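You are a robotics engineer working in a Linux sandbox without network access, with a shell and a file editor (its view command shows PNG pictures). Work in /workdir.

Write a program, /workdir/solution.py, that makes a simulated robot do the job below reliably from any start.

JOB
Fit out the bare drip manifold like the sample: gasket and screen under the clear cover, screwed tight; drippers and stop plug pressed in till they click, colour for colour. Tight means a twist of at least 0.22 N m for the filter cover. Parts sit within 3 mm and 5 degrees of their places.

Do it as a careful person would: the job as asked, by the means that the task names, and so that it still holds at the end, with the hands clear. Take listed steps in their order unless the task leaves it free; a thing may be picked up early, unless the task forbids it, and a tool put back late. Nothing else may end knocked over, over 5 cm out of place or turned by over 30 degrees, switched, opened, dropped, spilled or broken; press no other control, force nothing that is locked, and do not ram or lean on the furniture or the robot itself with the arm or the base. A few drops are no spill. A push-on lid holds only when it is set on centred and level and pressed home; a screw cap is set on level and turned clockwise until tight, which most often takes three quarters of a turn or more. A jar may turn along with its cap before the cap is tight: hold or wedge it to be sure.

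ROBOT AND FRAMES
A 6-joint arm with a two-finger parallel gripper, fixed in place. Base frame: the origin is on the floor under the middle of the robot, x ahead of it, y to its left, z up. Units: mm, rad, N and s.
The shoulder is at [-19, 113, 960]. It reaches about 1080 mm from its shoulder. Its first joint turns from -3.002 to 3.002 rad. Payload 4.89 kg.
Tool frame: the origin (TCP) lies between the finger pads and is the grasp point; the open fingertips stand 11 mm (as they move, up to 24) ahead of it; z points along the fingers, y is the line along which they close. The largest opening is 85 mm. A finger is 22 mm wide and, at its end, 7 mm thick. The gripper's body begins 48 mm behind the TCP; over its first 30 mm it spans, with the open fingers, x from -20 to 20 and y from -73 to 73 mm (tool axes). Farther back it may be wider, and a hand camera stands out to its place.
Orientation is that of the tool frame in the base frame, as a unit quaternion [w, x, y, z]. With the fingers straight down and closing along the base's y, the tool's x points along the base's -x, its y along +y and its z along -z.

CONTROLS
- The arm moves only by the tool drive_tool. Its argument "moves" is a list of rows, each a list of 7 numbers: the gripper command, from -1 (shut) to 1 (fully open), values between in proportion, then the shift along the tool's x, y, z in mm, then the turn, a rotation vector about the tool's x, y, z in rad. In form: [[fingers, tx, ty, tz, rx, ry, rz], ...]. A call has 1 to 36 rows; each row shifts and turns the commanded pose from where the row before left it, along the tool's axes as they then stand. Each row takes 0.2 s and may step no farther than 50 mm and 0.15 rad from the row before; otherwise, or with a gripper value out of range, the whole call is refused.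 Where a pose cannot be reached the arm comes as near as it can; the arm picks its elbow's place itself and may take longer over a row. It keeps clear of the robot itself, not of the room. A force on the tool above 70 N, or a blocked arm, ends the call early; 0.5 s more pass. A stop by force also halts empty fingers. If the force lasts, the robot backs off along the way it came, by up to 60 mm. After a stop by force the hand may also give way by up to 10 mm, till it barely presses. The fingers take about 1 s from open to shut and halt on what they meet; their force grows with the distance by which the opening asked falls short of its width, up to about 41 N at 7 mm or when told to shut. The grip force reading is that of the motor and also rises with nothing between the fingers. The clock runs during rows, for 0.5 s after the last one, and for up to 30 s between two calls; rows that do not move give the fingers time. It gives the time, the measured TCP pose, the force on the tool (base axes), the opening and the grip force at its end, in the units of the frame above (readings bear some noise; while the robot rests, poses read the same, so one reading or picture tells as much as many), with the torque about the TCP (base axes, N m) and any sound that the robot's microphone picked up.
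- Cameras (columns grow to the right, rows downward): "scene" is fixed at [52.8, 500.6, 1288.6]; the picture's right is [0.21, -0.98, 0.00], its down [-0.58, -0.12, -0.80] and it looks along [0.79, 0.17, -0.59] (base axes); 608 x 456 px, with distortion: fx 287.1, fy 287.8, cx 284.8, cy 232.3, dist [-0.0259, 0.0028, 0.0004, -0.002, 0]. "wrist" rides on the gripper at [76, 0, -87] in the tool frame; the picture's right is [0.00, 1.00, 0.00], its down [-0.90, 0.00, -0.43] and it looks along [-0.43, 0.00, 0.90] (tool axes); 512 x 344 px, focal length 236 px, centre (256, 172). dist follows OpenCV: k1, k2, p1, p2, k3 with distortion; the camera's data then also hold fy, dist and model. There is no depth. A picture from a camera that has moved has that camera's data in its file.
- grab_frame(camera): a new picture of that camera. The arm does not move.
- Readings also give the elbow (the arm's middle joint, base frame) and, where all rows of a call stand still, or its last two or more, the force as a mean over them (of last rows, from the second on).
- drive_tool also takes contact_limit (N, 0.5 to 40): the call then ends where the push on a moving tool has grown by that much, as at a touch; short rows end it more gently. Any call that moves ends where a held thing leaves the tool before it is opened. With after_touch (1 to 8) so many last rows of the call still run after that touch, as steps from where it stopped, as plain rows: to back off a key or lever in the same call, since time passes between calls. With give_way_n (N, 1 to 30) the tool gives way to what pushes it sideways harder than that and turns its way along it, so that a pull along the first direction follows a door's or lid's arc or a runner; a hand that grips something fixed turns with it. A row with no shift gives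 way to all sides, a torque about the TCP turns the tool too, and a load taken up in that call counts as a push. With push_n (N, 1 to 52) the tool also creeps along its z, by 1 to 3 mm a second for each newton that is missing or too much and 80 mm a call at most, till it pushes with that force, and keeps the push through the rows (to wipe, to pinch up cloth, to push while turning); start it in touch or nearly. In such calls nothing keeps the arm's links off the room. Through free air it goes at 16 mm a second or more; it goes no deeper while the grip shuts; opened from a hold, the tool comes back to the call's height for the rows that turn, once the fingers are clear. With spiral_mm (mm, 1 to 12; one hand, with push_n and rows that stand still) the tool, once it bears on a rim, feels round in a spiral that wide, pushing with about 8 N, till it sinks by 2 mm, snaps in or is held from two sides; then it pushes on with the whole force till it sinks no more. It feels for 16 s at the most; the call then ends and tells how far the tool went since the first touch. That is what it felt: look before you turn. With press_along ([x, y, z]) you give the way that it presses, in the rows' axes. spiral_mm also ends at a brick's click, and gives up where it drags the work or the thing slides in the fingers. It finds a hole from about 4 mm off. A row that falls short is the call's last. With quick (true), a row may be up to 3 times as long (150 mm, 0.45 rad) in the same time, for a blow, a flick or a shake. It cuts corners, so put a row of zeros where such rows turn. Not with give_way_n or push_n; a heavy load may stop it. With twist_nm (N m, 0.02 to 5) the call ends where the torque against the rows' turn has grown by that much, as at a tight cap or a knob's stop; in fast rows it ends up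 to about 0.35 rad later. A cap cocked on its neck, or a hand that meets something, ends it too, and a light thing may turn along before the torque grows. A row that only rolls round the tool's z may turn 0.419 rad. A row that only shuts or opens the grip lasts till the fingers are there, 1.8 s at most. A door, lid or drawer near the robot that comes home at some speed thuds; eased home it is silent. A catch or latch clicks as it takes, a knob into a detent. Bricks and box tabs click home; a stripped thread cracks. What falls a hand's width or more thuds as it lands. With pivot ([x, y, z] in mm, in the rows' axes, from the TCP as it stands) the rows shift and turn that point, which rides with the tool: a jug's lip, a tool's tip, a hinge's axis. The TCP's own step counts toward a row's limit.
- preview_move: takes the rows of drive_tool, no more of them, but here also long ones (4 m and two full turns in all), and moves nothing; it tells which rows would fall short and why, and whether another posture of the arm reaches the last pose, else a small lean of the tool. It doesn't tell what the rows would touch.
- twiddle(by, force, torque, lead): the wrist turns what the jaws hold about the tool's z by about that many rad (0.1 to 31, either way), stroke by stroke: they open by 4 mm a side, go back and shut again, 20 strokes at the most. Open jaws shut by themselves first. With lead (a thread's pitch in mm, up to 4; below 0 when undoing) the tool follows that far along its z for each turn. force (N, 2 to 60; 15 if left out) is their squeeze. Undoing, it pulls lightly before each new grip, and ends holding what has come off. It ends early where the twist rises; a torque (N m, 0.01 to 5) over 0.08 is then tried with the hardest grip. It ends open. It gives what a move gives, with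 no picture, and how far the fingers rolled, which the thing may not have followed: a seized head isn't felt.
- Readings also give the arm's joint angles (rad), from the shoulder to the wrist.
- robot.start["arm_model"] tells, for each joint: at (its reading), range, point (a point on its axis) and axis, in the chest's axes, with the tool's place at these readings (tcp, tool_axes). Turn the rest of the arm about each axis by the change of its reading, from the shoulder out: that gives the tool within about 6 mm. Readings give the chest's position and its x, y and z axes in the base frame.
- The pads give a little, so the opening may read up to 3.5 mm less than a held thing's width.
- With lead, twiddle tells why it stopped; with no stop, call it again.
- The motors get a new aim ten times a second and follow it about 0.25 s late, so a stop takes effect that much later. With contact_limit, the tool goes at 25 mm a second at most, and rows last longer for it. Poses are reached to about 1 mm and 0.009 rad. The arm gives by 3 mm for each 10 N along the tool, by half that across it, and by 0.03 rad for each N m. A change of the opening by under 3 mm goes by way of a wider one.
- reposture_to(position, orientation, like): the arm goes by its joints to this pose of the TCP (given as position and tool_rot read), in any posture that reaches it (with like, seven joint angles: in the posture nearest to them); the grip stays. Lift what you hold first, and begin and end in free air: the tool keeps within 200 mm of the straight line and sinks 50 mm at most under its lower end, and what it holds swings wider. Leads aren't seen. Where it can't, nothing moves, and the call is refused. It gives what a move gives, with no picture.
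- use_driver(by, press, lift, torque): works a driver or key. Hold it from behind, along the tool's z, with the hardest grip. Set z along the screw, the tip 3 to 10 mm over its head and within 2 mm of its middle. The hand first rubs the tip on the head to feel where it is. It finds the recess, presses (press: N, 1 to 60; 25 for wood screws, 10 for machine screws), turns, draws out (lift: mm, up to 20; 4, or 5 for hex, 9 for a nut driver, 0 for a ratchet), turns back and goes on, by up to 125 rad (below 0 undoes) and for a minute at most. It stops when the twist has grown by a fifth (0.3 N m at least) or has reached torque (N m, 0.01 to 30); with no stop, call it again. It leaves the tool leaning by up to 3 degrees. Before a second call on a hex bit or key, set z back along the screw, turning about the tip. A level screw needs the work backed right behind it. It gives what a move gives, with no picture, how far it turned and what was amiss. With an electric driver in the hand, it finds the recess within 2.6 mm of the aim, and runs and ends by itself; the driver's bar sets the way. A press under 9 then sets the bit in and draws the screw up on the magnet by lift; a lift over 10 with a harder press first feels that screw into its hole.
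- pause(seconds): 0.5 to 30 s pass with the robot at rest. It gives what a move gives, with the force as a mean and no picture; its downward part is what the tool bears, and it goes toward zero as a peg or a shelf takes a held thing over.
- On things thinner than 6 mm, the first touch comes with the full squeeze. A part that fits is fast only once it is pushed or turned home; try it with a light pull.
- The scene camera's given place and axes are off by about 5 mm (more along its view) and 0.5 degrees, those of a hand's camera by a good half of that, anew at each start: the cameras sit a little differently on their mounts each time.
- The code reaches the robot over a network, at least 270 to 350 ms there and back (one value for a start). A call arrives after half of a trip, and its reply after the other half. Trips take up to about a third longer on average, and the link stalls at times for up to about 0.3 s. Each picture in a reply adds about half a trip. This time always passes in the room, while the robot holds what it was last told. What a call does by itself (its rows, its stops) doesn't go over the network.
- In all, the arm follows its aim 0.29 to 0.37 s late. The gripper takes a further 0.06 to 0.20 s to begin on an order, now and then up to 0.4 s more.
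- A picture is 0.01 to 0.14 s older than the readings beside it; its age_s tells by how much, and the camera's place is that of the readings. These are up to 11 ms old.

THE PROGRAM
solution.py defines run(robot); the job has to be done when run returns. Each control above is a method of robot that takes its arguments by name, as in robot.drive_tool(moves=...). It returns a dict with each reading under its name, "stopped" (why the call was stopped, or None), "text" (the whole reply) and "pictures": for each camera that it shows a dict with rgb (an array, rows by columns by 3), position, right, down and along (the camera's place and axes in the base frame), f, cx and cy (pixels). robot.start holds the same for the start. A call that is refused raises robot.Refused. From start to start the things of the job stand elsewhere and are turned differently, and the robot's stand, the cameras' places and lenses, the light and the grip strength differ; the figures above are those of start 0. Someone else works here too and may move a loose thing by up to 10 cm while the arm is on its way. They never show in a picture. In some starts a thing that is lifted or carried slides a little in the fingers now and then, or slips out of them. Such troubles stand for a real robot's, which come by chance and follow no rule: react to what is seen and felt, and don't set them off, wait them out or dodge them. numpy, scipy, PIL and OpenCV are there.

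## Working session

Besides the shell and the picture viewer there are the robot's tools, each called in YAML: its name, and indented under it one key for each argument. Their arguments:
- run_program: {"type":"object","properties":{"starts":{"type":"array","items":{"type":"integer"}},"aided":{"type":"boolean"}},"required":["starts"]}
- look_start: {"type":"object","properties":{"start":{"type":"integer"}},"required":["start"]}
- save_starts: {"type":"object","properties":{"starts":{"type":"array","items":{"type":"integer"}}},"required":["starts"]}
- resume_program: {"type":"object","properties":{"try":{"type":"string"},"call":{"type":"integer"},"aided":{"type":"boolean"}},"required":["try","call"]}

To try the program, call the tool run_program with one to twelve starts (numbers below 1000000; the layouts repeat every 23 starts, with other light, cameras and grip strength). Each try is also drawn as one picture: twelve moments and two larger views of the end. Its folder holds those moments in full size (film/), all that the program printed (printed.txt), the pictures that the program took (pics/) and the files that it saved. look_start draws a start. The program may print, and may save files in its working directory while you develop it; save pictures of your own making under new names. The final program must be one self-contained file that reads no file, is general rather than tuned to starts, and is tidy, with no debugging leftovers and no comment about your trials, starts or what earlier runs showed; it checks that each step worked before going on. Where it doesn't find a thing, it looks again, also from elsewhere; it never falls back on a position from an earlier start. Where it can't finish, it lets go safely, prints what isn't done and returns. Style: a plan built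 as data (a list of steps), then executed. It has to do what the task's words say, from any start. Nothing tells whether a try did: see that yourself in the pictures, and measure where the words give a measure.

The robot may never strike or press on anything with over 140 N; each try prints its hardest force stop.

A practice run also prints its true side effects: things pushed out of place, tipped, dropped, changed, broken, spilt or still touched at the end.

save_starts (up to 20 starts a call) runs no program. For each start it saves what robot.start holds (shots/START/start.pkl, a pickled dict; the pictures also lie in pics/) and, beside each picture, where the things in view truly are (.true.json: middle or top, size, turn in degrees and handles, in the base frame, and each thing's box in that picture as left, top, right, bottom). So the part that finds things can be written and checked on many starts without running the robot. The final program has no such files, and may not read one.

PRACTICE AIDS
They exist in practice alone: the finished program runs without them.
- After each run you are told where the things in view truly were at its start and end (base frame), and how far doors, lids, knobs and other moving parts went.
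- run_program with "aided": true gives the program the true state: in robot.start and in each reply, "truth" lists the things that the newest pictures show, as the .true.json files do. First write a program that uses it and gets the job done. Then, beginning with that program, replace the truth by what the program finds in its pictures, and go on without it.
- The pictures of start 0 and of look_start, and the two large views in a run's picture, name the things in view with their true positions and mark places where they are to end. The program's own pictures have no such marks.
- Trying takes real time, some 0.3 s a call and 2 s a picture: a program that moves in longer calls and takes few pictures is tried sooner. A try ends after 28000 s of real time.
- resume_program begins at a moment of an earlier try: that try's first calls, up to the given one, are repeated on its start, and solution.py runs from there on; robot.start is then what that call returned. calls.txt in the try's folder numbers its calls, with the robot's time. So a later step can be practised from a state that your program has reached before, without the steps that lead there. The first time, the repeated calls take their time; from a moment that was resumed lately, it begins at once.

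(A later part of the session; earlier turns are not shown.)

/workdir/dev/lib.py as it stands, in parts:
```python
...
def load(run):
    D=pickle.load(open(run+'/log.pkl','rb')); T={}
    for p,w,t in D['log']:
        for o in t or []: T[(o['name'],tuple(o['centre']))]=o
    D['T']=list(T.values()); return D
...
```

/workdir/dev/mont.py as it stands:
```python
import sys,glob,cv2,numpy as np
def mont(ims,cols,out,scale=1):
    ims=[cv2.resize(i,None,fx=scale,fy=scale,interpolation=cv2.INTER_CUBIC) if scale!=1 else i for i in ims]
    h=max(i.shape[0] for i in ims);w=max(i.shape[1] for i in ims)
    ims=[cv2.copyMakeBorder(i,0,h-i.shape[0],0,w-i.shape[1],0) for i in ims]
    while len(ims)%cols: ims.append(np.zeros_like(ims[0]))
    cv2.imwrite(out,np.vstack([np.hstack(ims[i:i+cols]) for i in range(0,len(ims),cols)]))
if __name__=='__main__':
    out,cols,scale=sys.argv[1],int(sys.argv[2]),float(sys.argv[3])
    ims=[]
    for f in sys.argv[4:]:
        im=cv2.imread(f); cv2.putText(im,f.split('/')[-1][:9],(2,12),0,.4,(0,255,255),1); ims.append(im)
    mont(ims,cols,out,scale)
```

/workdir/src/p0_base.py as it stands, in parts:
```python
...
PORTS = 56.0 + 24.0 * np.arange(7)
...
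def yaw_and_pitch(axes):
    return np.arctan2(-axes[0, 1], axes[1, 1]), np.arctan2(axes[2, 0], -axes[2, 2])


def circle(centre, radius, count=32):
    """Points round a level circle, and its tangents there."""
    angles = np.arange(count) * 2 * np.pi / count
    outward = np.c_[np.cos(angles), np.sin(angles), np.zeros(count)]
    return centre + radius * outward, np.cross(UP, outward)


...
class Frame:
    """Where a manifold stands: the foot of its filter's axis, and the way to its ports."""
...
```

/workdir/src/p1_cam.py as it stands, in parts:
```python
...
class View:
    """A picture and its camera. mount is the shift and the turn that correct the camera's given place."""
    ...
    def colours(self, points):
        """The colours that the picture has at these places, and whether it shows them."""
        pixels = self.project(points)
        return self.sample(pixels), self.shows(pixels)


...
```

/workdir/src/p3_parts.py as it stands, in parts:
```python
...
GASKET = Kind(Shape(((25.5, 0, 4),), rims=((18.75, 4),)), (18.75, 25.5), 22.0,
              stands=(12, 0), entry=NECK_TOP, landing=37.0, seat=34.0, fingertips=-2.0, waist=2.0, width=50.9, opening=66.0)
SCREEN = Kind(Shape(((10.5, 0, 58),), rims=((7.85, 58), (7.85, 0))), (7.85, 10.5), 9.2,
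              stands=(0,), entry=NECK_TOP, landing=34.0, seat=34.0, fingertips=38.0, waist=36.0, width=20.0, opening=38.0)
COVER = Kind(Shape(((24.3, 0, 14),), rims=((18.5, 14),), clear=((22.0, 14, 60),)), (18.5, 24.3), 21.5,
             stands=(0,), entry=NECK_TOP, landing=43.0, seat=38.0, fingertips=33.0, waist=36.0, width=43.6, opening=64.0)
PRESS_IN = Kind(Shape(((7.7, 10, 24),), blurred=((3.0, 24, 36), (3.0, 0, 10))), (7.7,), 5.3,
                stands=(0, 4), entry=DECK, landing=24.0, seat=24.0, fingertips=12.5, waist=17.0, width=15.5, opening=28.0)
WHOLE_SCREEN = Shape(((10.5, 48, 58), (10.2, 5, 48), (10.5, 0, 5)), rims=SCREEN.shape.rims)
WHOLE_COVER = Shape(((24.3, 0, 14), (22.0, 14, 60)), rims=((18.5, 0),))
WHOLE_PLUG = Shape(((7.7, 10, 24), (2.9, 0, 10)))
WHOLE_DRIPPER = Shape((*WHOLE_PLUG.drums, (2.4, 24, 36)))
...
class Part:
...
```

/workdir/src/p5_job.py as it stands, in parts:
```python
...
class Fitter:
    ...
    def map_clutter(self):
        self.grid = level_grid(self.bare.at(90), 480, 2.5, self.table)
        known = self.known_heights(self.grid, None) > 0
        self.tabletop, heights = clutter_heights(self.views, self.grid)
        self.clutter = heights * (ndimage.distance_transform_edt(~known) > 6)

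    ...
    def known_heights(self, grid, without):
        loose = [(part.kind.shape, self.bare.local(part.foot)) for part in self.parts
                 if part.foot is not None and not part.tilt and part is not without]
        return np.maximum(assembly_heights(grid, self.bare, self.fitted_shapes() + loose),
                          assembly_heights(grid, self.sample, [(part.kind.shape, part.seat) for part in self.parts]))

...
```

```bash
cd /workdir; cat > dev/moves.py <<'E'
"""Shows the truth of parts at the end of each pick/set_down, and big changes of other things."""
import sys,pickle,numpy as np
exec(open('/workdir/src/p0_base.py').read())
np.set_printoptions(suppress=True,precision=0)
for run in sys.argv[1:]:
    L=pickle.load(open('/workdir/runs/%s/log.pkl'%run,'rb')); print(run); n=0; seen={}; cur=None; line=[]
    for e in L:
        if e[0]=='enter' and e[1] in('pick','set_down'):
            if line: print('   ',' | '.join(line))
            line=['%s #%d %s'%(e[1],n,e[2][0][:18] if e[2] else '')]; last=None
        if e[0]=='call':
            n+=1; r=e[3]
            if 'position' not in r: continue
            A=Rotation.from_quat(np.roll(r['tool_rot'],-1)).as_matrix(); tip=np.array(r['position'])+20*A[:,2]
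            T=r.get('truth') or []
            for t in T:
                if 'manifold' in t['name'] or 'holder' in t['name']:
                    o=seen.get(t['name']); c=np.array(t['centre'])
                    if o is not None and np.linalg.norm(c-o)>3: print('  MOVED #%d'%n,t['name'],o,c,'tool',r['position'],r['force'])
                    seen[t['name']]=c
            near=[t for t in T if np.linalg.norm(np.array(t['centre'])-tip)<45 and t['name'].split()[-1] in('plug','dripper','screen','cover','gasket')]
            if near and line:
                t=min(near,key=lambda t:np.linalg.norm(np.array(t['centre'])-tip))
                s='z%d t%d w%d p%d'%(t['foot_top_z'][0]-740,t['tilt'],r['gripper_width'],round(np.degrees(yaw_and_pitch(A)[1])))
                if s!=last: line.append(s+('!' if r['stopped'] else '')); last=s
    print('   ',' | '.join(line))
E
python dev/moves.py 022_start67 022_start73 022_start63
```

```text
022_start67
    pick #48 stop plug | z0 t0 w27 p-30 | z0 t0 w15 p-30 | z16 t0 w15 p-30 | z111 t0 w15 p-30
    set_down #58 
    pick #61 screen | z0 t0 w38 p-30 | z0 t1 w20 p-30 | z16 t1 w20 p-30 | z112 t1 w20 p-30
    set_down #70  | z114 t29 w20 p0 | z115 t90 w20 p60 | z22 t89 w20 p60 | z10 t89 w20 p60 | z3 t89 w20 p60! | z-4 t90 w38 p60
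    pick #96 screen | z-4 t90 w38 p-30 | z-4 t90 w26 p-30 | z-4 t90 w19 p-30 | z12 t90 w19 p-30 | z107 t90 w19 p-30
    set_down #109  | z108 t60 w19 p0 | z110 t0 w19 p60 | z18 t0 w19 p60 | z8 t0 w19 p60 | z0 t0 w19 p60! | z0 t0 w38 p60
    pick #135 cover | z0 t0 w64 p-30 | z0 t0 w43 p-30 | z16 t0 w43 p-30 | z112 t0 w43 p-30
    set_down #144  | z108 t30 w43 p0 | z105 t90 w43 p60 | z11 t90 w43 p60 | z3 t90 w43 p60 | z-11 t90 w43 p60! | z-13 t92 w64 p60
    pick #171 cover | z-13 t92 w64 p-30 | z-13 t92 w42 p-30 | z3 t93 w42 p-30 | z99 t93 w42 p-30 | z98 t93 w42 p-30
    set_down #183  | z100 t66 w42 p0 | z107 t6 w42 p60 | z15 t6 w42 p60 | z6 t6 w42 p60 | z-1 t6 w42 p60! | z0 t0 w64 p60
    pick #209 dripper of port 6 | z4 t0 w28 p-30 | z4 t0 w15 p-30 | z19 t1 w15 p-30 | z113 t1 w15 p-30
    set_down #218  | z111 t30 w15 p0 | z116 t90 w15 p60 | z20 t90 w15 p60 | z10 t90 w15 p61 | z4 t90 w15 p61! | z-3 t91 w28 p60
    pick #244 dripper of port 6 | z-3 t91 w28 p-30 | z-3 t91 w21 p-30 | z-3 t92 w16 p-30 | z13 t92 w16 p-30 | z109 t92 w16 p-30
    set_down #257  | z111 t62 w16 p0 | z122 t2 w16 p60 | z30 t2 w16 p60 | z20 t2 w16 p60 | z3 t5 w15 p60 | z0 t0 w28 p60
    pick #283 dripper of port 5 | z0 t0 w28 p-30 | z0 t0 w15 p-30 | z17 t1 w15 p-30 | z112 t1 w15 p-30
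    set_down #292  | z109 t30 w15 p0 | z115 t90 w15 p60 | z18 t90 w15 p60 | z8 t90 w15 p60 | z4 t90 w15 p60! | z-4 t91 w28 p60
    pick #318 dripper of port 5 | z-4 t91 w28 p-30 | z-4 t91 w21 p-30 | z-4 t91 w15 p-30 | z12 t91 w15 p-30
    pick #331 dripper of port 2 | z0 t0 w27 p-30 | z0 t0 w15 p-30 | z17 t1 w15 p-30 | z112 t0 w15 p-30
    set_down #341  | z109 t30 w15 p0 | z114 t89 w15 p60 | z-4 t91 w11 p60 | z-4 t91 w0 p60! | z-3 t91 w27 p60
    pick #367 dripper of port 2 | z-3 t91 w27 p-30 | z-3 t91 w20 p-30 | z-3 t91 w21 p-30 | z-3 t91 w15 p-30 | z12 t91 w15 p-30 | z108 t91 w15 p-30
    set_down #380 
022_start73
  MOVED #47 bare drip manifold [609. 570. 764.] [639. 530. 764.] tool [597.8, 464.8, 816.1] [0.2, 0.1, -0.6]
    pick #45 stop plug | z4 t0 w28 p-30 | z4 t0 w15 p-30 | z20 t0 w15 p-30 | z112 t0 w15 p-30
    set_down #55  | z110 t30 w15 p0 | z118 t90 w15 p60 | z20 t90 w15 p60 | z11 t90 w15 p60 | z5 t90 w15 p60! | z-1 t91 w28 p60
    pick #81 stop plug | z-1 t91 w28 p-30 | z-1 t91 w21 p-30 | z-1 t91 w15 p-30 | z14 t92 w15 p-30 | z110 t92 w15 p-30
    set_down #94  | z109 t61 w15 p0 | z116 t2 w15 p60 | z21 t1 w15 p60 | z12 t1 w15 p60 | z0 t2 w15 p60! | z0 t0 w28 p60
    pick #120 screen | z0 t0 w38 p-30 | z1 t1 w20 p-30 | z17 t1 w20 p-30 | z112 t1 w20 p-30
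    set_down #129  | z112 t30 w20 p0 | z108 t90 w20 p60 | z14 t90 w20 p60 | z5 t90 w20 p60 | z-2 t90 w20 p60! | z-4 t90 w38 p60
    pick #155 screen | z-4 t90 w38 p-30 | z-4 t90 w26 p-30 | z-4 t90 w19 p-30 | z10 t90 w19 p-30 | z108 t90 w19 p-30
    set_down #169  | z109 t60 w19 p0 | z113 t0 w19 p60 | z21 t0 w19 p60 | z11 t0 w19 p60 | z10 t0 w19 p60 | z0 t0 w19 p60! | z0 t0 w37 p60
    pick #196 cover | z0 t0 w63 p-30 | z0 t0 w43 p-30 | z17 t0 w43 p-30 | z113 t0 w43 p-30
    set_down #206  | z113 t30 w43 p0 | z107 t90 w43 p60 | z17 t90 w43 p60 | z6 t90 w43 p60 | z-6 t90 w43 p60! | z-4 t93 w64 p60
    pick #232 cover | z-4 t93 w64 p-30 | z-4 t93 w44 p-30 | z12 t93 w44 p-30 | z108 t93 w44 p-30
    set_down #243  | z112 t63 w44 p0 | z113 t3 w44 p60 | z19 t3 w44 p60 | z9 t3 w44 p60 | z0 t3 w44 p60! | z0 t0 w64 p60
    pick #269 dripper of port 6 | z0 t0 w28 p-30 | z0 t0 w15 p-30 | z16 t0 w15 p-30 | z112 t0 w15 p-30
    set_down #279  | z109 t31 w15 p0 | z114 t90 w15 p60 | z18 t90 w15 p60 | z8 t90 w15 p60 | z3 t90 w15 p60! | z-3 t91 w28 p60
    pick #306 dripper of port 6 | z-3 t91 w28 p-30 | z-3 t91 w21 p-30 | z-3 t91 w15 p-30 | z13 t91 w15 p-30 | z108 t91 w15 p-30
    set_down #320  | z108 t61 w15 p0 | z118 t1 w15 p60 | z25 t1 w15 p60 | z15 t1 w15 p60 | z0 t1 w15 p60 | z0 t0 w27 p60
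    pick #346 dripper of port 5 | z0 t0 w27 p-30 | z0 t1 w15 p-30 | z16 t2 w15 p-30 | z111 t2 w15 p-30
    set_down #355  | z109 t30 w15 p0 | z118 t90 w15 p60 | z17 t90 w15 p60 | z9 t90 w15 p60 | z4 t90 w15 p60! | z-4 t91 w28 p60
    pick #382 dripper of port 5 | z-4 t91 w28 p-30 | z-4 t91 w21 p-30 | z-4 t92 w16 p-30 | z13 t92 w16 p-30 | z105 t92 w16 p-30
    set_down #397  | z109 t62 w16 p0 | z120 t2 w16 p60 | z26 t2 w16 p60 | z16 t2 w16 p60 | z1 t2 w16 p60 | z0 t0 w27 p60
    pick #424 dripper of port 2 | z0 t0 w27 p-30 | z0 t0 w15 p-30 | z16 t0 w15 p-30 | z113 t0 w15 p-30
    set_down #434  | z108 t30 w15 p0 | z117 t90 w15 p60 | z20 t90 w15 p60 | z10 t90 w15 p60 | z10 t91 w15 p60 | z5 t91 w15 p60! | z-3 t91 w28 p60
    pick #461 dripper of port 2 | z-3 t91 w28 p-30 | z-3 t91 w21 p-30 | z-2 t91 w21 p-30 | z-2 t93 w15 p-30 | z13 t93 w15 p-30 | z110 t93 w15 p-30
    set_down #474  | z110 t63 w15 p0 | z114 t3 w15 p60 | z22 t3 w15 p60 | z12 t3 w15 p60 | z-3 t91 w28 p60
022_start63
    pick #48 stop plug | z0 t0 w27 p-30 | z0 t2 w15 p-30 | z17 t2 w15 p-30 | z111 t2 w15 p-30
    set_down #58  | z106 t31 w15 p0 | z115 t90 w15 p60 | z19 t90 w15 p60 | z6 t90 w15 p60 | z7 t90 w15 p60 | z8 t91 w15 p60 | z2 t91 w15 p60! | z-1 t91 w28 p60
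    pick #86 stop plug | z-1 t91 w28 p-30 | z-1 t91 w21 p-30 | z-1 t91 w15 p-30 | z15 t91 w15 p-30 | z112 t91 w15 p-30 | z111 t91 w15 p-30
    set_down #100  | z109 t61 w15 p0 | z116 t1 w15 p60 | z75 t1 w15 p60! | z115 t1 w15 p60
    pick #104 screen | z0 t0 w38 p-30 | z0 t1 w20 p-30 | z17 t1 w20 p-30 | z110 t1 w20 p-30
    set_down #113  | z110 t30 w20 p0 | z111 t90 w20 p60 | z15 t90 w20 p60 | z6 t90 w20 p60 | z5 t90 w20 p60 | z-2 t90 w20 p60! | z-4 t90 w38 p60
    pick #140 screen | z-4 t90 w38 p-30 | z-4 t90 w26 p-30 | z-4 t90 w19 p-30 | z12 t90 w19 p-30 | z110 t90 w19 p-30
    set_down #154  | z107 t60 w19 p0 | z112 t1 w19 p60 | z18 t0 w19 p60 | z11 t0 w19 p60 | z0 t0 w19 p60! | z0 t0 w37 p60
    pick #180 cover | z0 t0 w64 p-30 | z0 t0 w43 p-30 | z16 t0 w43 p-30 | z112 t0 w43 p-30
    set_down #190  | z110 t30 w43 p0 | z107 t90 w43 p60 | z15 t90 w43 p60 | z5 t90 w43 p60 | z-5 t90 w43 p60! | z-12 t93 w64 p60 | z-13 t92 w64 p60
    pick #216 cover | z-13 t92 w64 p-30 | z-13 t92 w65 p-30 | z-13 t92 w42 p-30 | z3 t92 w42 p-30 | z100 t92 w42 p-30
    set_down #229  | z102 t62 w42 p0 | z111 t2 w42 p60 | z20 t2 w42 p60 | z10 t2 w42 p60 | z0 t2 w42 p60! | z0 t0 w63 p60
    pick #257 dripper of port 6 | z4 t0 w28 p-30 | z4 t1 w15 p-30 | z19 t1 w15 p-30 | z112 t1 w15 p-30
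    set_down #266  | z111 t30 w15 p0 | z114 t90 w15 p60 | z19 t90 w15 p60 | z9 t90 w15 p60 | z7 t90 w15 p60 | z3 t90 w15 p60! | z-2 t91 w28 p60
    pick #293 dripper of port 6 | z-2 t91 w28 p-30 | z-2 t91 w21 p-30 | z-2 t91 w15 p-30 | z14 t91 w15 p-30 | z110 t91 w15 p-30
    set_down #307  | z107 t61 w15 p0 | z115 t2 w15 p60 | z23 t2 w15 p60 | z13 t2 w15 p60 | z12 t1 w15 p60 | z0 t1 w15 p60! | z0 t0 w28 p60
    pick #334 dripper of port 5 | z0 t0 w28 p-30 | z0 t3 w15 p-30 | z15 t3 w15 p-30 | z113 t3 w15 p-30
    set_down #345  | z107 t30 w15 p0 | z113 t90 w15 p60 | z14 t90 w15 p60 | z5 t90 w15 p60 | z0 t90 w15 p60! | z-4 t91 w28 p60
    pick #371 dripper of port 5 | z-4 t91 w28 p-30 | z-4 t91 w21 p-30 | z-4 t91 w15 p-30 | z11 t91 w15 p-30 | z109 t91 w15 p-30
    set_down #384  | z107 t61 w15 p0 | z116 t2 w15 p60 | z23 t2 w15 p60 | z13 t2 w15 p60 | z0 t2 w15 p60! | z0 t0 w28 p60
    pick #410 dripper of port 2 | z0 t0 w28 p-30 | z-1 t4 w15 p-30 | z15 t4 w15 p-30 | z111 t4 w15 p-30
    set_down #419  | z108 t30 w15 p0 | z112 t89 w15 p60 | z16 t90 w15 p60 | z6 t90 w15 p60 | z0 t90 w15 p60! | z-4 t91 w28 p60
    pick #445 dripper of port 2 | z-4 t91 w28 p-30 | z-4 t91 w27 p-30 | z-4 t91 w21 p-30 | z-4 t91 w15 p-30 | z12 t91 w15 p-30 | z109 t91 w15 p-30
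    set_down #459  | z105 t61 w15 p0 | z113 t1 w15 p60 | z19 t1 w15 p60 | z11 t1 w15 p60 | z0 t1 w15 p60! | z0 t0 w28 p60
```

```bash
cd /workdir; cat > dev/calls.py <<'E'
import sys,pickle,numpy as np
exec(open('/workdir/src/p0_base.py').read())
np.set_printoptions(suppress=True,precision=1,linewidth=200)
L=[e for e in pickle.load(open('/workdir/runs/%s/log.pkl'%sys.argv[1],'rb')) if e[0]=='call']
for rng in sys.argv[2:]:
  a,b=map(int,rng.split('-')); print()
  for n in range(a,b+1):
    e=L[n-1]; r=e[3]
    if 'position' not in r: continue
    A=Rotation.from_quat(np.roll(r['tool_rot'],-1)).as_matrix(); P=np.array(r['position']); tip=P+20*A[:,2]
    T=[t for t in r.get('truth') or [] if t['name'].split()[-1] in('plug','dripper','screen','cover','gasket')]
    t=min(T,key=lambda t:np.linalg.norm(np.array(t['centre'])-tip)) if T else None
    print(n,'t%.0f'%r['t'],e[1][:5],len(e[2].get('moves',[])),P,np.degrees(yaw_and_pitch(A)).round(),'F',r['force'],'w',r['gripper_width'],r['grip_force'],t and (t['name'][-6:],str((np.array(t['centre'])-P)@A),t['tilt']),r.get('heard',''),(r['stopped'] or '')[:40])
E
python dev/calls.py 022_start67 54-60 328-330 339-346; python dev/calls.py 022_start63 100-104;  python dev/calls.py 022_start73 476-481; cat dev/slides.py | head -30
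```

```text
54 t114 drive 1 [442.6 719.3 793.3] [180. -30.] F [1.2, -0.6, -0.1] w 27.4 0.0 ('p plug', '[10.6  0.3 41.6]', 0)  
55 t116 drive 6 [442.6 719.5 777.8] [179. -30.] F [0.3, 0.5, 0.2] w 27.4 0.1 ('p plug', '[ 2.9  0.6 28.1]', 0)  
56 t118 drive 1 [442.7 719.5 778.1] [179. -30.] F [-0.4, -0.1, 0.3] w 15.6 23.5 ('p plug', '[ 2.9 -0.4 28.5]', 0)  
57 t120 drive 5 [442.6 719.6 794.5] [179. -30.] F [0.5, -0.6, -0.1] w 15.6 23.1 ('p plug', '[ 3.2 -0.3 28.8]', 0)  
58 t122 drive 7 [443.  719.5 889.3] [179. -30.] F [-0.6, 0.2, 0.4] w 15.6 22.4 ('p plug', '[ 3.6 -0.4 28.3]', 0)  
59 t134 drive 29 [566.  673.6 891.1] [ 32. -10.] F [-0.2, 0.7, 0.4] w 0.0 19.1 ('p plug', '[  0.4  46.8 141.5]', 180) thud stopped in row 21: the held thing left t
60 t136 drive 1 [565.9 673.6 891.4] [ 32. -10.] F [0.1, 0.7, -0.4] w 11.8 0.1 ('p plug', '[  0.2  46.4 142. ]', 180)  

328 t766 drive 5 [507.  614.9 783. ] [150. -30.] F [-0.2, 0.2, -0.7] w 15.7 22.8 ('ripper', '[ 6.8  0.5 18. ]', 91)  
329 t768 drive 7 [506.9 614.6 875. ] [150. -30.] F [0.0, -0.4, -0.4] w 0.0 16.2 ('ripper', '[ -8.4 -59.2 139.5]', 0)  stopped in row 7: the held thing left th
330 t770 drive 1 [507.  614.6 875.5] [150. -30.] F [-0.3, -0.6, -0.3] w 12.4 0.0 ('ripper', '[ -8.2 -58.9 140.1]', 0)  

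339 t788 drive 1 [465.1 697.8 778.4] [ 48. -30.] F [-0.3, 1.0, 0.3] w 15.5 22.7 ('ripper', '[ 2.7 -0.3 22. ]', 0)  
340 t790 drive 5 [465.1 698.1 794.7] [ 48. -30.] F [-0.1, 1.1, -0.1] w 15.5 22.8 ('ripper', '[ 2.6 -0.4 21.2]', 1)  
341 t792 drive 7 [465.1 698.3 890.3] [ 48. -30.] F [0.0, 0.2, 0.0] w 15.5 22.7 ('ripper', '[ 3.1 -0.5 21.7]', 0)  
342 t798 drive 11 [515.5 609.2 891.5] [-30.   0.] F [1.5, 0.5, 0.1] w 15.5 23.3 ('ripper', '[ 3.   0.3 21.5]', 30)  
343 t801 drive 8 [515.3 609.3 873.6] [-30.  60.] F [-0.3, 0.0, 1.4] w 15.5 23.1 ('ripper', '[ 2.6 -0.3 21.5]', 89)  
344 t806 drive 20 [514.3 609.5 778.3] [-30.  60.] F [-0.1, 0.6, 0.1] w 11.6 1.0 ('ripper', '[-17.6  -0.5  30.2]', 91)  
345 t807 drive 3 [514.4 609.5 778.3] [-30.  60.] F [-0.1, 0.1, -1.2] w 0.1 18.6 ('ripper', '[-17.8  -1.4  29.9]', 91)  stopped in row 2: the held thing left th
346 t809 drive 33 [514.6 609.6 776.4] [-30.  60.] F [0.2, -0.8, 0.4] w 0.1 18.6 ('ripper', '[-16.1  -1.5  29. ]', 91)  stopped in row 5: the force on the tool 

101 t226 drive 20 [ 652.8 -559.4  885.4] [-135.    0.] F [-0.7, 0.2, 0.3] w 15.3 38.7 ('p plug', '[-2.6 -0.2 22.4]', 61)  
102 t229 drive 8 [ 648.5 -558.8  881.5] [-135.   60.] F [-0.4, 0.8, 0.3] w 15.3 39.0 ('p plug', '[-2.4  0.5 22.9]', 1)  
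103 t232 drive 19 [ 650.3 -559.4  840.6] [-135.   60.] F [-0.5, -0.1, 2.3] w 15.3 38.6 ('p plug', '[-2.6 -0.5 22.8]', 1)  stopped in row 12: the force on the tool
104 t233 drive 3 [ 650.7 -558.5  880.7] [-135.   60.] F [-0.2, -0.8, 0.1] w 15.3 39.0 ('p plug', '[-2.7  0.5 22.6]', 1)  

476 t1096 drive 8 [697.8 403.4 880.1] [120.  60.] F [0.4, 0.7, -0.5] w 15.3 33.1 ('ripper', '[ 2.5  0.2 20.3]', 3)  
477 t1101 drive 19 [698.4 402.2 788.1] [120.  60.] F [0.4, -0.5, 0.4] w 15.3 33.6 ('ripper', '[ 2.4 -0.2 20.4]', 3)  
478 t1103 drive 3 [698.8 403.  778.4] [120.  60.] F [0.6, 0.5, 0.0] w 15.3 33.2 ('ripper', '[ 3.2  0.5 20.4]', 3)  
479 t1104 drive 19 [698.7 403.2 778. ] [120.  60.] F [0.0, 0.4, -1.0] w 15.3 33.7 ('ripper', '[ 2.4  0.  20.2]', 3)  stopped in row 4: the force on the tool 
480 t1106 drive 1 [698.7 403.2 778.1] [120.  60.] F [-0.3, -0.6, 0.1] w 28.5 0.1 ('ripper', '[-8.1 -6.  46.3]', 91)  
481 t1108 drive 5 [698.2 403.4 797.6] [120.  60.] F [-0.6, 0.1, -0.1] w 28.5 0.1 ('ripper', '[-24.8  -6.3  56.4]', 91)  
from lib import *
np.set_printoptions(suppress=True,linewidth=200,precision=1)
NM={'gasket':'gasket','screen':'filter screen','cover':'filter cover','stop plug':'stop plug'}
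HALF={'gasket':2,'filter screen':29,'filter cover':30,'stop plug':12,'dripper':18}
def held(run):
    L=pickle.load(open(run+'/log.pkl','rb')); hold=None; st=None; n=0; prev=None
    for e in L:
        if e[0]=='leave' and e[1]=='pick': hold=e[2]['hold']; prev=None
        if e[0]=='leave' and e[2]['hold'] is None: hold=None
        if e[0]!='call': continue
        n+=1; r=e[3]
        if 'position' in r: st=r
        if e[1]=='grab_frame' and hold and r.get('truth'):
            A=Rotation.from_quat(np.roll(st['tool_rot'],-1)).as_matrix(); P=np.array(st['position']); nm=NM.get(hold[0],'dripper')
            exp=P+A@hold[2]+HALF[nm]*UP
            c=[t for t in r['truth'] if t['name']==nm]
            if not c: continue
            t=min(c,key=lambda t:np.linalg.norm(t['centre']-exp))
            yield n,hold,t,t['centre']-exp,A,P,r['pictures'].get('wrist'),st
if __name__=='__main__':
  for run in sorted(sum([glob.glob('../runs/'+a) for a in sys.argv[1:]],[])):
    H=list(held(run))
    if not H: continue
    off=np.median([h[3] for h in H],0); print(run[8:],'offset',off)
    for n,hold,t,d,A,P,_,st in H:
        if np.linalg.norm(d-off)>2 or t['tilt']>2: print('   #%d'%n,hold[0],'d(tool)',(d-off)@A,'tilt',t['tilt'],'pitch %.0f'%np.degrees(hold[1]),st['gripper_width'],st['grip_force'])
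```

```bash
cd /workdir/dev; python slides.py '021_*' 2>&1 | cut -c1-130; python - <<'E'
import pickle,glob
for run in sorted(glob.glob('/workdir/runs/021_*')):
    L=pickle.load(open(run+'/log.pkl','rb'))
    print(run[-2:],max(e[3].get('grip_force',0) for e in L if e[0]=='call' and 15<e[3].get('gripper_width',0)<17),end='; ')
E
```

```text
021_start66 offset [-0.3 -0.3  0.1]
   #250 dripper of port 4 d(tool) [-0.8 -0.1  0.3] tilt 3 pitch 10 16.2 35.9
   #254 dripper of port 4 d(tool) [-1.6 -0.2 -0.2] tilt 3 pitch 10 15.8 35.8
   #274 dripper of port 2 d(tool) [-1.8  0.7  1.5] tilt 0 pitch 5 15.7 35.5
   #278 dripper of port 2 d(tool) [-1.8  0.8  2. ] tilt 1 pitch 5 15.7 36.1
   #578 stop plug d(tool) [-4.7  0.1 -1.3] tilt 179 pitch 10 16.2 36.1
   #582 stop plug d(tool) [-5.2 -0.2 -1. ] tilt 179 pitch 10 16.2 36.0
   #589 stop plug d(tool) [-4.7  0.6 -1.3] tilt 179 pitch 10 16.2 35.7
   #593 stop plug d(tool) [-5.  -0.1 -1.4] tilt 179 pitch 10 16.2 35.9
   #600 stop plug d(tool) [-5.1 -0.6 -0.7] tilt 179 pitch 10 16.2 36.2
   #604 stop plug d(tool) [-5.1  0.3 -1.3] tilt 179 pitch 10 16.2 35.7
021_start67 offset [-1.6  0.2  0.4]
   #238 dripper of port 4 d(tool) [1.7 0.7 3.4] tilt 0 pitch 35 15.9 22.1
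   #242 dripper of port 4 d(tool) [2.1 1.  2.8] tilt 1 pitch 35 15.9 22.9
   #281 dripper of port 1 d(tool) [3.3 0.6 0.3] tilt 0 pitch 5 15.3 23.0
   #285 dripper of port 1 d(tool) [ 3.2 -0.2  0.9] tilt 0 pitch 5 15.3 22.8
021_start68 offset [0.1 0.2 0.2]
021_start69 offset [ 0.2 -0.9  0.7]
   #175 dripper of port 7 d(tool) [-2.5  0.7 -0.3] tilt 2 pitch -0 15.6 23.6
   #179 dripper of port 7 d(tool) [-2.2  0.6 -0.3] tilt 2 pitch -0 15.6 24.2
   #267 dripper of port 2 d(tool) [-1.4  0.4 -1.4] tilt 2 pitch 20 15.7 23.9
   #311 stop plug d(tool) [-2.5  1.   0.1] tilt 3 pitch 5 16.0 23.9
   #315 stop plug d(tool) [-2.3 -0.   0.7] tilt 4 pitch 5 16.0 23.7
021_start70 offset [ 0.1 -0.   0.1]
   #183 dripper of port 7 d(tool) [ 0.1 -0.3  0.7] tilt 3 pitch -5 15.9 43.4
   #187 dripper of port 7 d(tool) [ 0.6 -0.2  0.3] tilt 3 pitch -5 15.9 43.8
021_start71 offset [1.1 1.  0.3]
   #91 screen d(tool) [ 2.9  0.2 -0.4] tilt 0 pitch -0 19.7 35.6
   #95 screen d(tool) [ 3.3  0.2 -0.4] tilt 1 pitch -0 19.7 35.7
   #124 cover d(tool) [ 3.1 -0.1  0.2] tilt 0 pitch 0 43.8 34.8
   #128 cover d(tool) [ 3.1 -0.3  0.3] tilt 0 pitch 0 43.8 34.9
   #227 dripper of port 5 d(tool) [-2.4  0.1 -0.8] tilt 0 pitch 35 15.8 35.8
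   #231 dripper of port 5 d(tool) [-2.8  0.2 -0.8] tilt 0 pitch 35 15.8 35.7
   #319 stop plug d(tool) [ 3.5 -0.5 -0.3] tilt 0 pitch -0 15.9 36.3
   #323 stop plug d(tool) [3.2 0.2 0. ] tilt 0 pitch -0 15.9 35.6
021_start72 offset [-0.5 -0.8  0.2]
   #67 gasket d(tool) [-1.1  0.2 -0.1] tilt 4 pitch -0 49.1 20.6
   #71 gasket d(tool) [-0.5 -0.2 -0.3] tilt 4 pitch -0 49.1 20.2
   #201 dripper of port 6 d(tool) [0.4 0.3 0.5] tilt 4 pitch -5 16.1 20.9
   #205 dripper of port 6 d(tool) [-0.   0.6  0.2] tilt 4 pitch -5 16.1 20.6
   #225 dripper of port 5 d(tool) [-2.2 -0.5  1.4] tilt 1 pitch 35 15.7 20.6
   #229 dripper of port 5 d(tool) [-1.8  0.3  1.3] tilt 1 pitch 35 15.7 21.0
   #270 dripper of port 2 d(tool) [-2.4  0.3 -0.4] tilt 0 pitch 20 15.5 20.1
   #274 dripper of port 2 d(tool) [-2.1  0.3 -0.4] tilt 0 pitch 20 15.5 20.6
021_start73 offset [-0.1  0.1  0.3]
   #58 gasket d(tool) [-2.5 -0.2 -0.7] tilt 2 pitch -0 50.3 33.4
   #196 dripper of port 6 d(tool) [ 1.7 -0.   1.1] tilt 1 pitch 35 15.2 34.5
   #214 dripper of port 5 d(tool) [2.  0.3 0.4] tilt 0 pitch 0 15.5 34.1
   #269 dripper of port 2 d(tool) [ 2.1 -0.2 -0.1] tilt 0 pitch 0 15.6 34.2
   #319 stop plug d(tool) [ 2.2  0.  -0. ] tilt 0 pitch 5 15.5 33.6
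021_start74 offset [-0.8 -1.   0.2]
   #184 dripper of port 7 d(tool) [2.6 0.5 0. ] tilt 1 pitch 10 15.6 26.6
   #188 dripper of port 7 d(tool) [2.5 0.5 0.2] tilt 1 pitch 10 15.6 26.7
   #207 dripper of port 6 d(tool) [ 3.5 -0.6 -1.3] tilt 1 pitch 5 15.9 27.0
   #211 dripper of port 6 d(tool) [ 3.1  0.2 -1.3] tilt 1 pitch 5 15.9 26.9
   #278 dripper of port 2 d(tool) [-3.3 -0.2 -0.3] tilt 0 pitch 10 15.6 26.9
   #282 dripper of port 2 d(tool) [-3.2  0.3 -0.9] tilt 0 pitch 10 15.6 26.3
   #301 dripper of port 1 d(tool) [ 3.4 -0.2 -0.1] tilt 0 pitch 0 15.6 26.8
   #305 dripper of port 1 d(tool) [ 3.4  0.4 -0.7] tilt 0 pitch 0 15.6 26.4
021_start75 offset [-1.  -0.   0.1]
   #175 dripper of port 7 d(tool) [-0.   0.1 -0.1] tilt 3 pitch -0 16.0 42.3
   #206 dripper of port 6 d(tool) [ 0.1 -0.3  4. ] tilt 0 pitch -0 15.9 43.0
   #296 dripper of port 1 d(tool) [ 2.  -0.3 -0.4] tilt 1 pitch -0 15.5 43.1
021_start76 offset [ 0.1  0.1 -0.2]
   #245 dripper of port 4 d(tool) [ 0.1 -0.2 -0.1] tilt 4 pitch -0 16.1 25.0
   #249 dripper of port 4 d(tool) [-0.4  0.4 -0. ] tilt 4 pitch -0 16.1 24.9
021_start77 offset [0.4 0.6 0. ]
   #62 gasket d(tool) [ 0.8  0.1 -0.7] tilt 3 pitch 0 50.9 32.5
   #313 stop plug d(tool) [ 0.4 -0.3 -0.9] tilt 4 pitch 25 15.8 33.3
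   #317 stop plug d(tool) [ 0.3 -0.3 -0.2] tilt 3 pitch 25 15.8 32.6
66 36.3; 67 23.5; 68 28.7; 69 24.5; 70 44.3; 71 36.3; 72 21.7; 73 34.5; 74 27.4; 75 43.4; 76 25.4; 77 33.5; 
```

```bash
cd /workdir; python - <<'E'
import pickle
L=[e for e in pickle.load(open('/workdir/runs/022_start67/log.pkl','rb')) if e[0]=='call']
print(L[58][3]['text'][:900]); print(L[328][3]['text'][:700])
E
python dev/calls.py 022_start67 378-382
cat > dev/t17.py <<'E'
exec(open('/workdir/dev/lib.py').read())
L=[e for e in pickle.load(open('/workdir/runs/022_start63/log.pkl','rb')) if e[0]=='call']
ims=[]
for n in (102,103):
    print(L[n-1][3]['elbow'],L[n-1][3]['joint angles'],L[n-1][3]['moment'],L[n-1][3]['stopped'])
E
python dev/t17.py; ls runs/022_start63/film
```

```text
t: 134.1
position: [566.0, 673.6, 891.1]
tool_rot: [0.086, -0.275, 0.957, 0.027]
force: [-0.2, 0.7, 0.4]
moment: [0.01, 0.0, 0.03]
gripper_width: 0.0
grip_force: 19.1
joint angles: [0.777, 0.855, 0.0, 1.044, 2.075, 1.604, 0.215]
elbow: [284.7, 231.3, 1239.7]
joints allow a turn about the tool's z of: [2.793, -3.142]
chest position: [-0.0, 0.2, 959.9]
chest axes: [[1.0, 0.0, -0.0001], [0.0, 1.0, 0.0], [0.0001, 0.0, 1.0]]
heard: thud
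stopped in row 21: the held thing left the tool; the commanded pose is now the measured one
t: 768.5
position: [506.9, 614.6, 875.0]
tool_rot: [-0.065, 0.932, -0.253, -0.25]
force: [0.0, -0.4, -0.4]
moment: [-0.04, 0.01, -0.01]
gripper_width: 0.0
grip_force: 16.2
joint angles: [0.616, 0.813, 0.0, 1.133, 1.709, 1.1, -2.054]
elbow: [306.9, 181.5, 1252.0]
joints allow a turn about the tool's z of: [5.061, -0.873]
chest position: [-0.1, 0.1, 959.9]
chest axes: [[1.0, 0.0, 0.0], [0.0, 1.0, 0.0], [0.0, 0.0, 1.0]]
stopped in row 7: the held thing left the tool; the commanded pose is now the measured one

378 t870 drive 7 [507.3 614.5 878. ] [150. -30.] F [-0.8, -0.2, -0.5] w 15.5 22.9 ('ripper', '[ 3.2  0.1 20.1]', 91)  
379 t871 drive 1 [507.5 614.6 878. ] [150. -30.] F [0.0, 0.5, -0.6] w 15.5 23.1 ('ripper', '[ 3.1  0.3 20.1]', 91)  
381 t878 drive 23 [502.3 618.2 882.4] [ 71. -17.] F [-0.6, 0.6, 1.3] w 0.0 16.6 ('ripper', '[ 55.3 -12.2 123.6]', 91) thud stopped in row 12: the held thing left t
382 t879 drive 1 [502.7 617.8 882.2] [ 71. -17.] F [0.1, -0.5, 0.3] w 12.1 0.1 ('ripper', '[ 55.  -11.7 123.5]', 91)  
[209.9, -334.1, 1180.1] [-1.175, 1.033, 0.0, 0.848, 1.3, 0.642, 0.883] [0.03, 0.02, 0.02] None
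[212.1, -344.1, 1162.1] [-1.175, 1.082, 0.0, 0.864, 1.363, 0.639, 0.881] [0.04, -0.06, -0.03] stopped in row 12: the force on the tool changed by as much as was asked; the commanded pose now lies on the row's line, as far along as the tool got
00_0s.png
01_41s.png
02_67s.png
03_140s.png
04_199s.png
05_282s.png
06_356s.png
07_494s.png
08_691s.png
09_911s.png
10_1015s.png
11_1142s.png
```

```bash
cd /workdir; cat >> dev/lib.py <<'E'
def restore(run,upto='find_parts',nth=0):
    """A Fitter as it was when the named method ended, with the views taken till then."""
    L=pickle.load(open('/workdir/runs/%s/log.pkl'%run,'rb')); V=[]; f=Fitter.__new__(Fitter); f.hold=None; on=False; w=85; T={}
    for e in L:
        if e[0]=='enter' and e[1]=='calibrate_camera': on=True
        if e[0]=='call':
            w=e[3].get('gripper_width',w)
            for t in e[3].get('truth') or []: T[(t['name'],tuple(np.round(np.array(t['centre'])/10)))]=t
            if on and e[1]=='grab_frame': V.append((e[3]['pictures']['wrist'],w))
        if e[0]=='leave' and e[1]==upto:
            nth-=1
            if nth<0: S=e[2]; break
    f.mount=S['mount']; f.bare=Frame(*S['bare']); f.sample=Frame(*S['sample']); f.table=f.bare.origin[2]; f.views=[View(p,f.mount,w) for p,w in V]; f.truth=list(T.values())
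    f.parts=[]
    for name,foot,fitted,sh in S['parts']:
        k,wh={'gasket':(GASKET,GASKET.shape),'screen':(SCREEN,WHOLE_SCREEN),'cover':(COVER,WHOLE_COVER),'stop plug':(PRESS_IN,WHOLE_PLUG)}.get(name,(PRESS_IN,WHOLE_DRIPPER))
        al=0.0 if k is not PRESS_IN else PORTS[2] if name=='stop plug' else PORTS[int(name[-1])-1]
        p=Part(name,k,al,sh,wh); p.foot=p.last_seen=foot; p.fitted=fitted; f.parts.append(p)
    f.log=L
    return f
E
cat > dev/t18.py <<'E'
exec(open('/workdir/dev/lib.py').read())
ims=[]
for run in sys.argv[1:]:
    f=restore(run); f.map_clutter(); g=f.grid
    C=[v.colours(g) for v in f.views]; A=np.array([np.where(s[...,None],c,np.nan) for c,s in C]); med=np.nan_to_num(np.nanmedian(A,0)).astype(np.uint8)[...,::-1].copy()
    b=med.copy(); h=np.maximum(f.clutter,f.known_heights(g,None)); b[h>0]=np.stack([h*2.5,0*h,255-h*2.5],-1)[h>0]; b[~f.tabletop]//=3
    for t in f.truth:
        q=((np.array(t['centre'])-g[0,0])/2.5).astype(int); cv2.circle(b,(int(q[0]),int(q[1])),int(max(t['size'][:2])/5) if max(t['size'][:2])<130 else 1,(0,255,0),1)
    ims+=[med,b]
mont(ims,4,'/workdir/v/a.png',1.1)
E
python dev/t18.py 022_start63 022_start67 022_start73 021_start69 2>&1 | grep -v -i warn | tail
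```

```text
  C=[v.colours(g) for v in f.views]; A=np.array([np.where(s[...,None],c,np.nan) for c,s in C]); med=np.nan_to_num(np.nanmedian(A,0)).astype(np.uint8)[...,::-1].copy()
```

View /workdir/v/a.png

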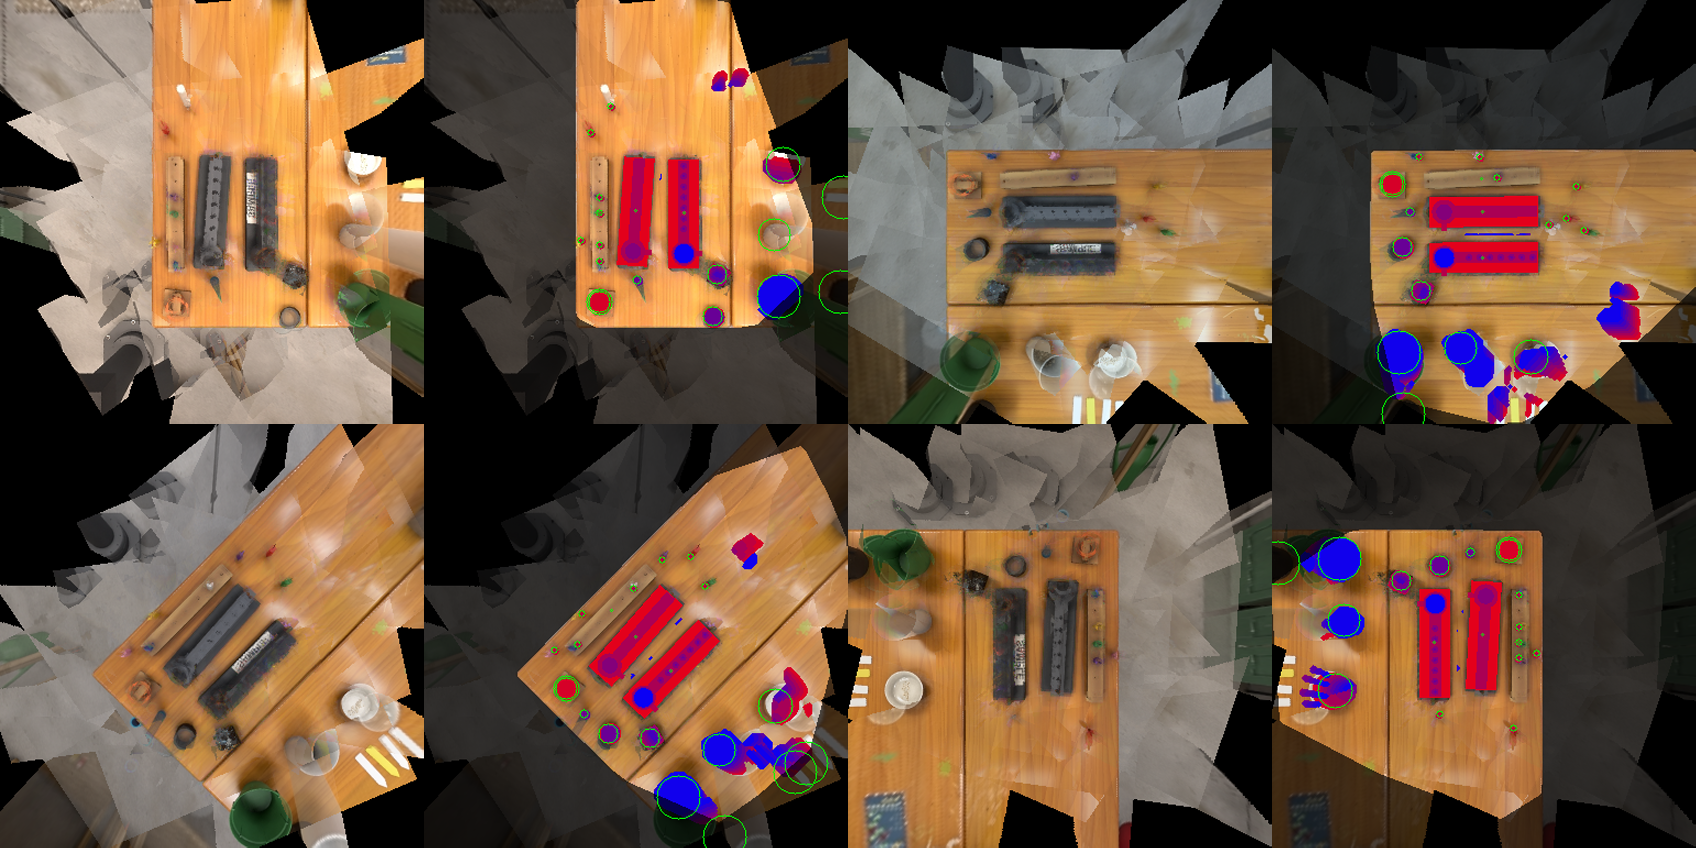

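```bash
cd /workdir; cat > dev/inhand.py <<'E'
import sys,pickle,glob,numpy as np
exec(open('/workdir/src/p0_base.py').read())
np.set_printoptions(suppress=True,precision=1,linewidth=200)
for run in sorted(sum([glob.glob('/workdir/runs/'+a) for a in sys.argv[1:]],[])):
  L=[e for e in pickle.load(open(run+'/log.pkl','rb')) if e[0]=='call']; prev=None; k=0; out=[]; carries=0
  for n,e in enumerate(L,1):
    r=e[3]
    if 'position' not in r or e[1]!='drive_tool': continue
    A=Rotation.from_quat(np.roll(r['tool_rot'],-1)).as_matrix(); P=np.array(r['position']); tip=P+20*A[:,2]
    shut=e[2]['moves'][-1][0]<-.99
    T=[t for t in r.get('truth') or [] if t['name'].split()[-1] in('plug','dripper','screen','cover','gasket')]
    if not shut or not T: prev=None; k=0; continue
    if k==0: name=min(T,key=lambda t:np.linalg.norm(np.array(t['centre'])-tip))['name']; carries+=1
    T=[t for t in T if t['name']==name]; k+=1
    if not T: continue
    t=min(T,key=lambda t:np.linalg.norm(np.array(t['centre'])-tip)); x=(np.array(t['centre'])-P)@A
    if prev is not None and np.linalg.norm((x-prev)[[0,2]])>2.4 and not r['stopped'] or 'left' in (r['stopped'] or ''): out.append('#%d k%d %s %s'%(n,k,name[-4:],(x-prev)[[0,2]].round()))
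    prev=x
  print(run[-11:],carries,'; '.join(out))
E
python dev/inhand.py '021_*' '022_*'
```

```text
021_start66 12 
021_start67 10 
021_start68 12 
021_start69 10 
021_start70 10 
021_start71 10 
021_start72 10 
021_start73 10 
021_start74 10 
021_start75 10 #204 k7 pper [0. 5.]
021_start76 10 
021_start77 10 
022_start63 12 
022_start67 11 #59 k4 plug [ -3. 113.]; #184 k5 over [-0.  3.]; #329 k3 pper [-15. 122.]; #344 k6 pper [-20.   9.]; #345 k7 pper [-0. -0.]; #381 k5 pper [ 52. 104.]
022_start73 12 
```

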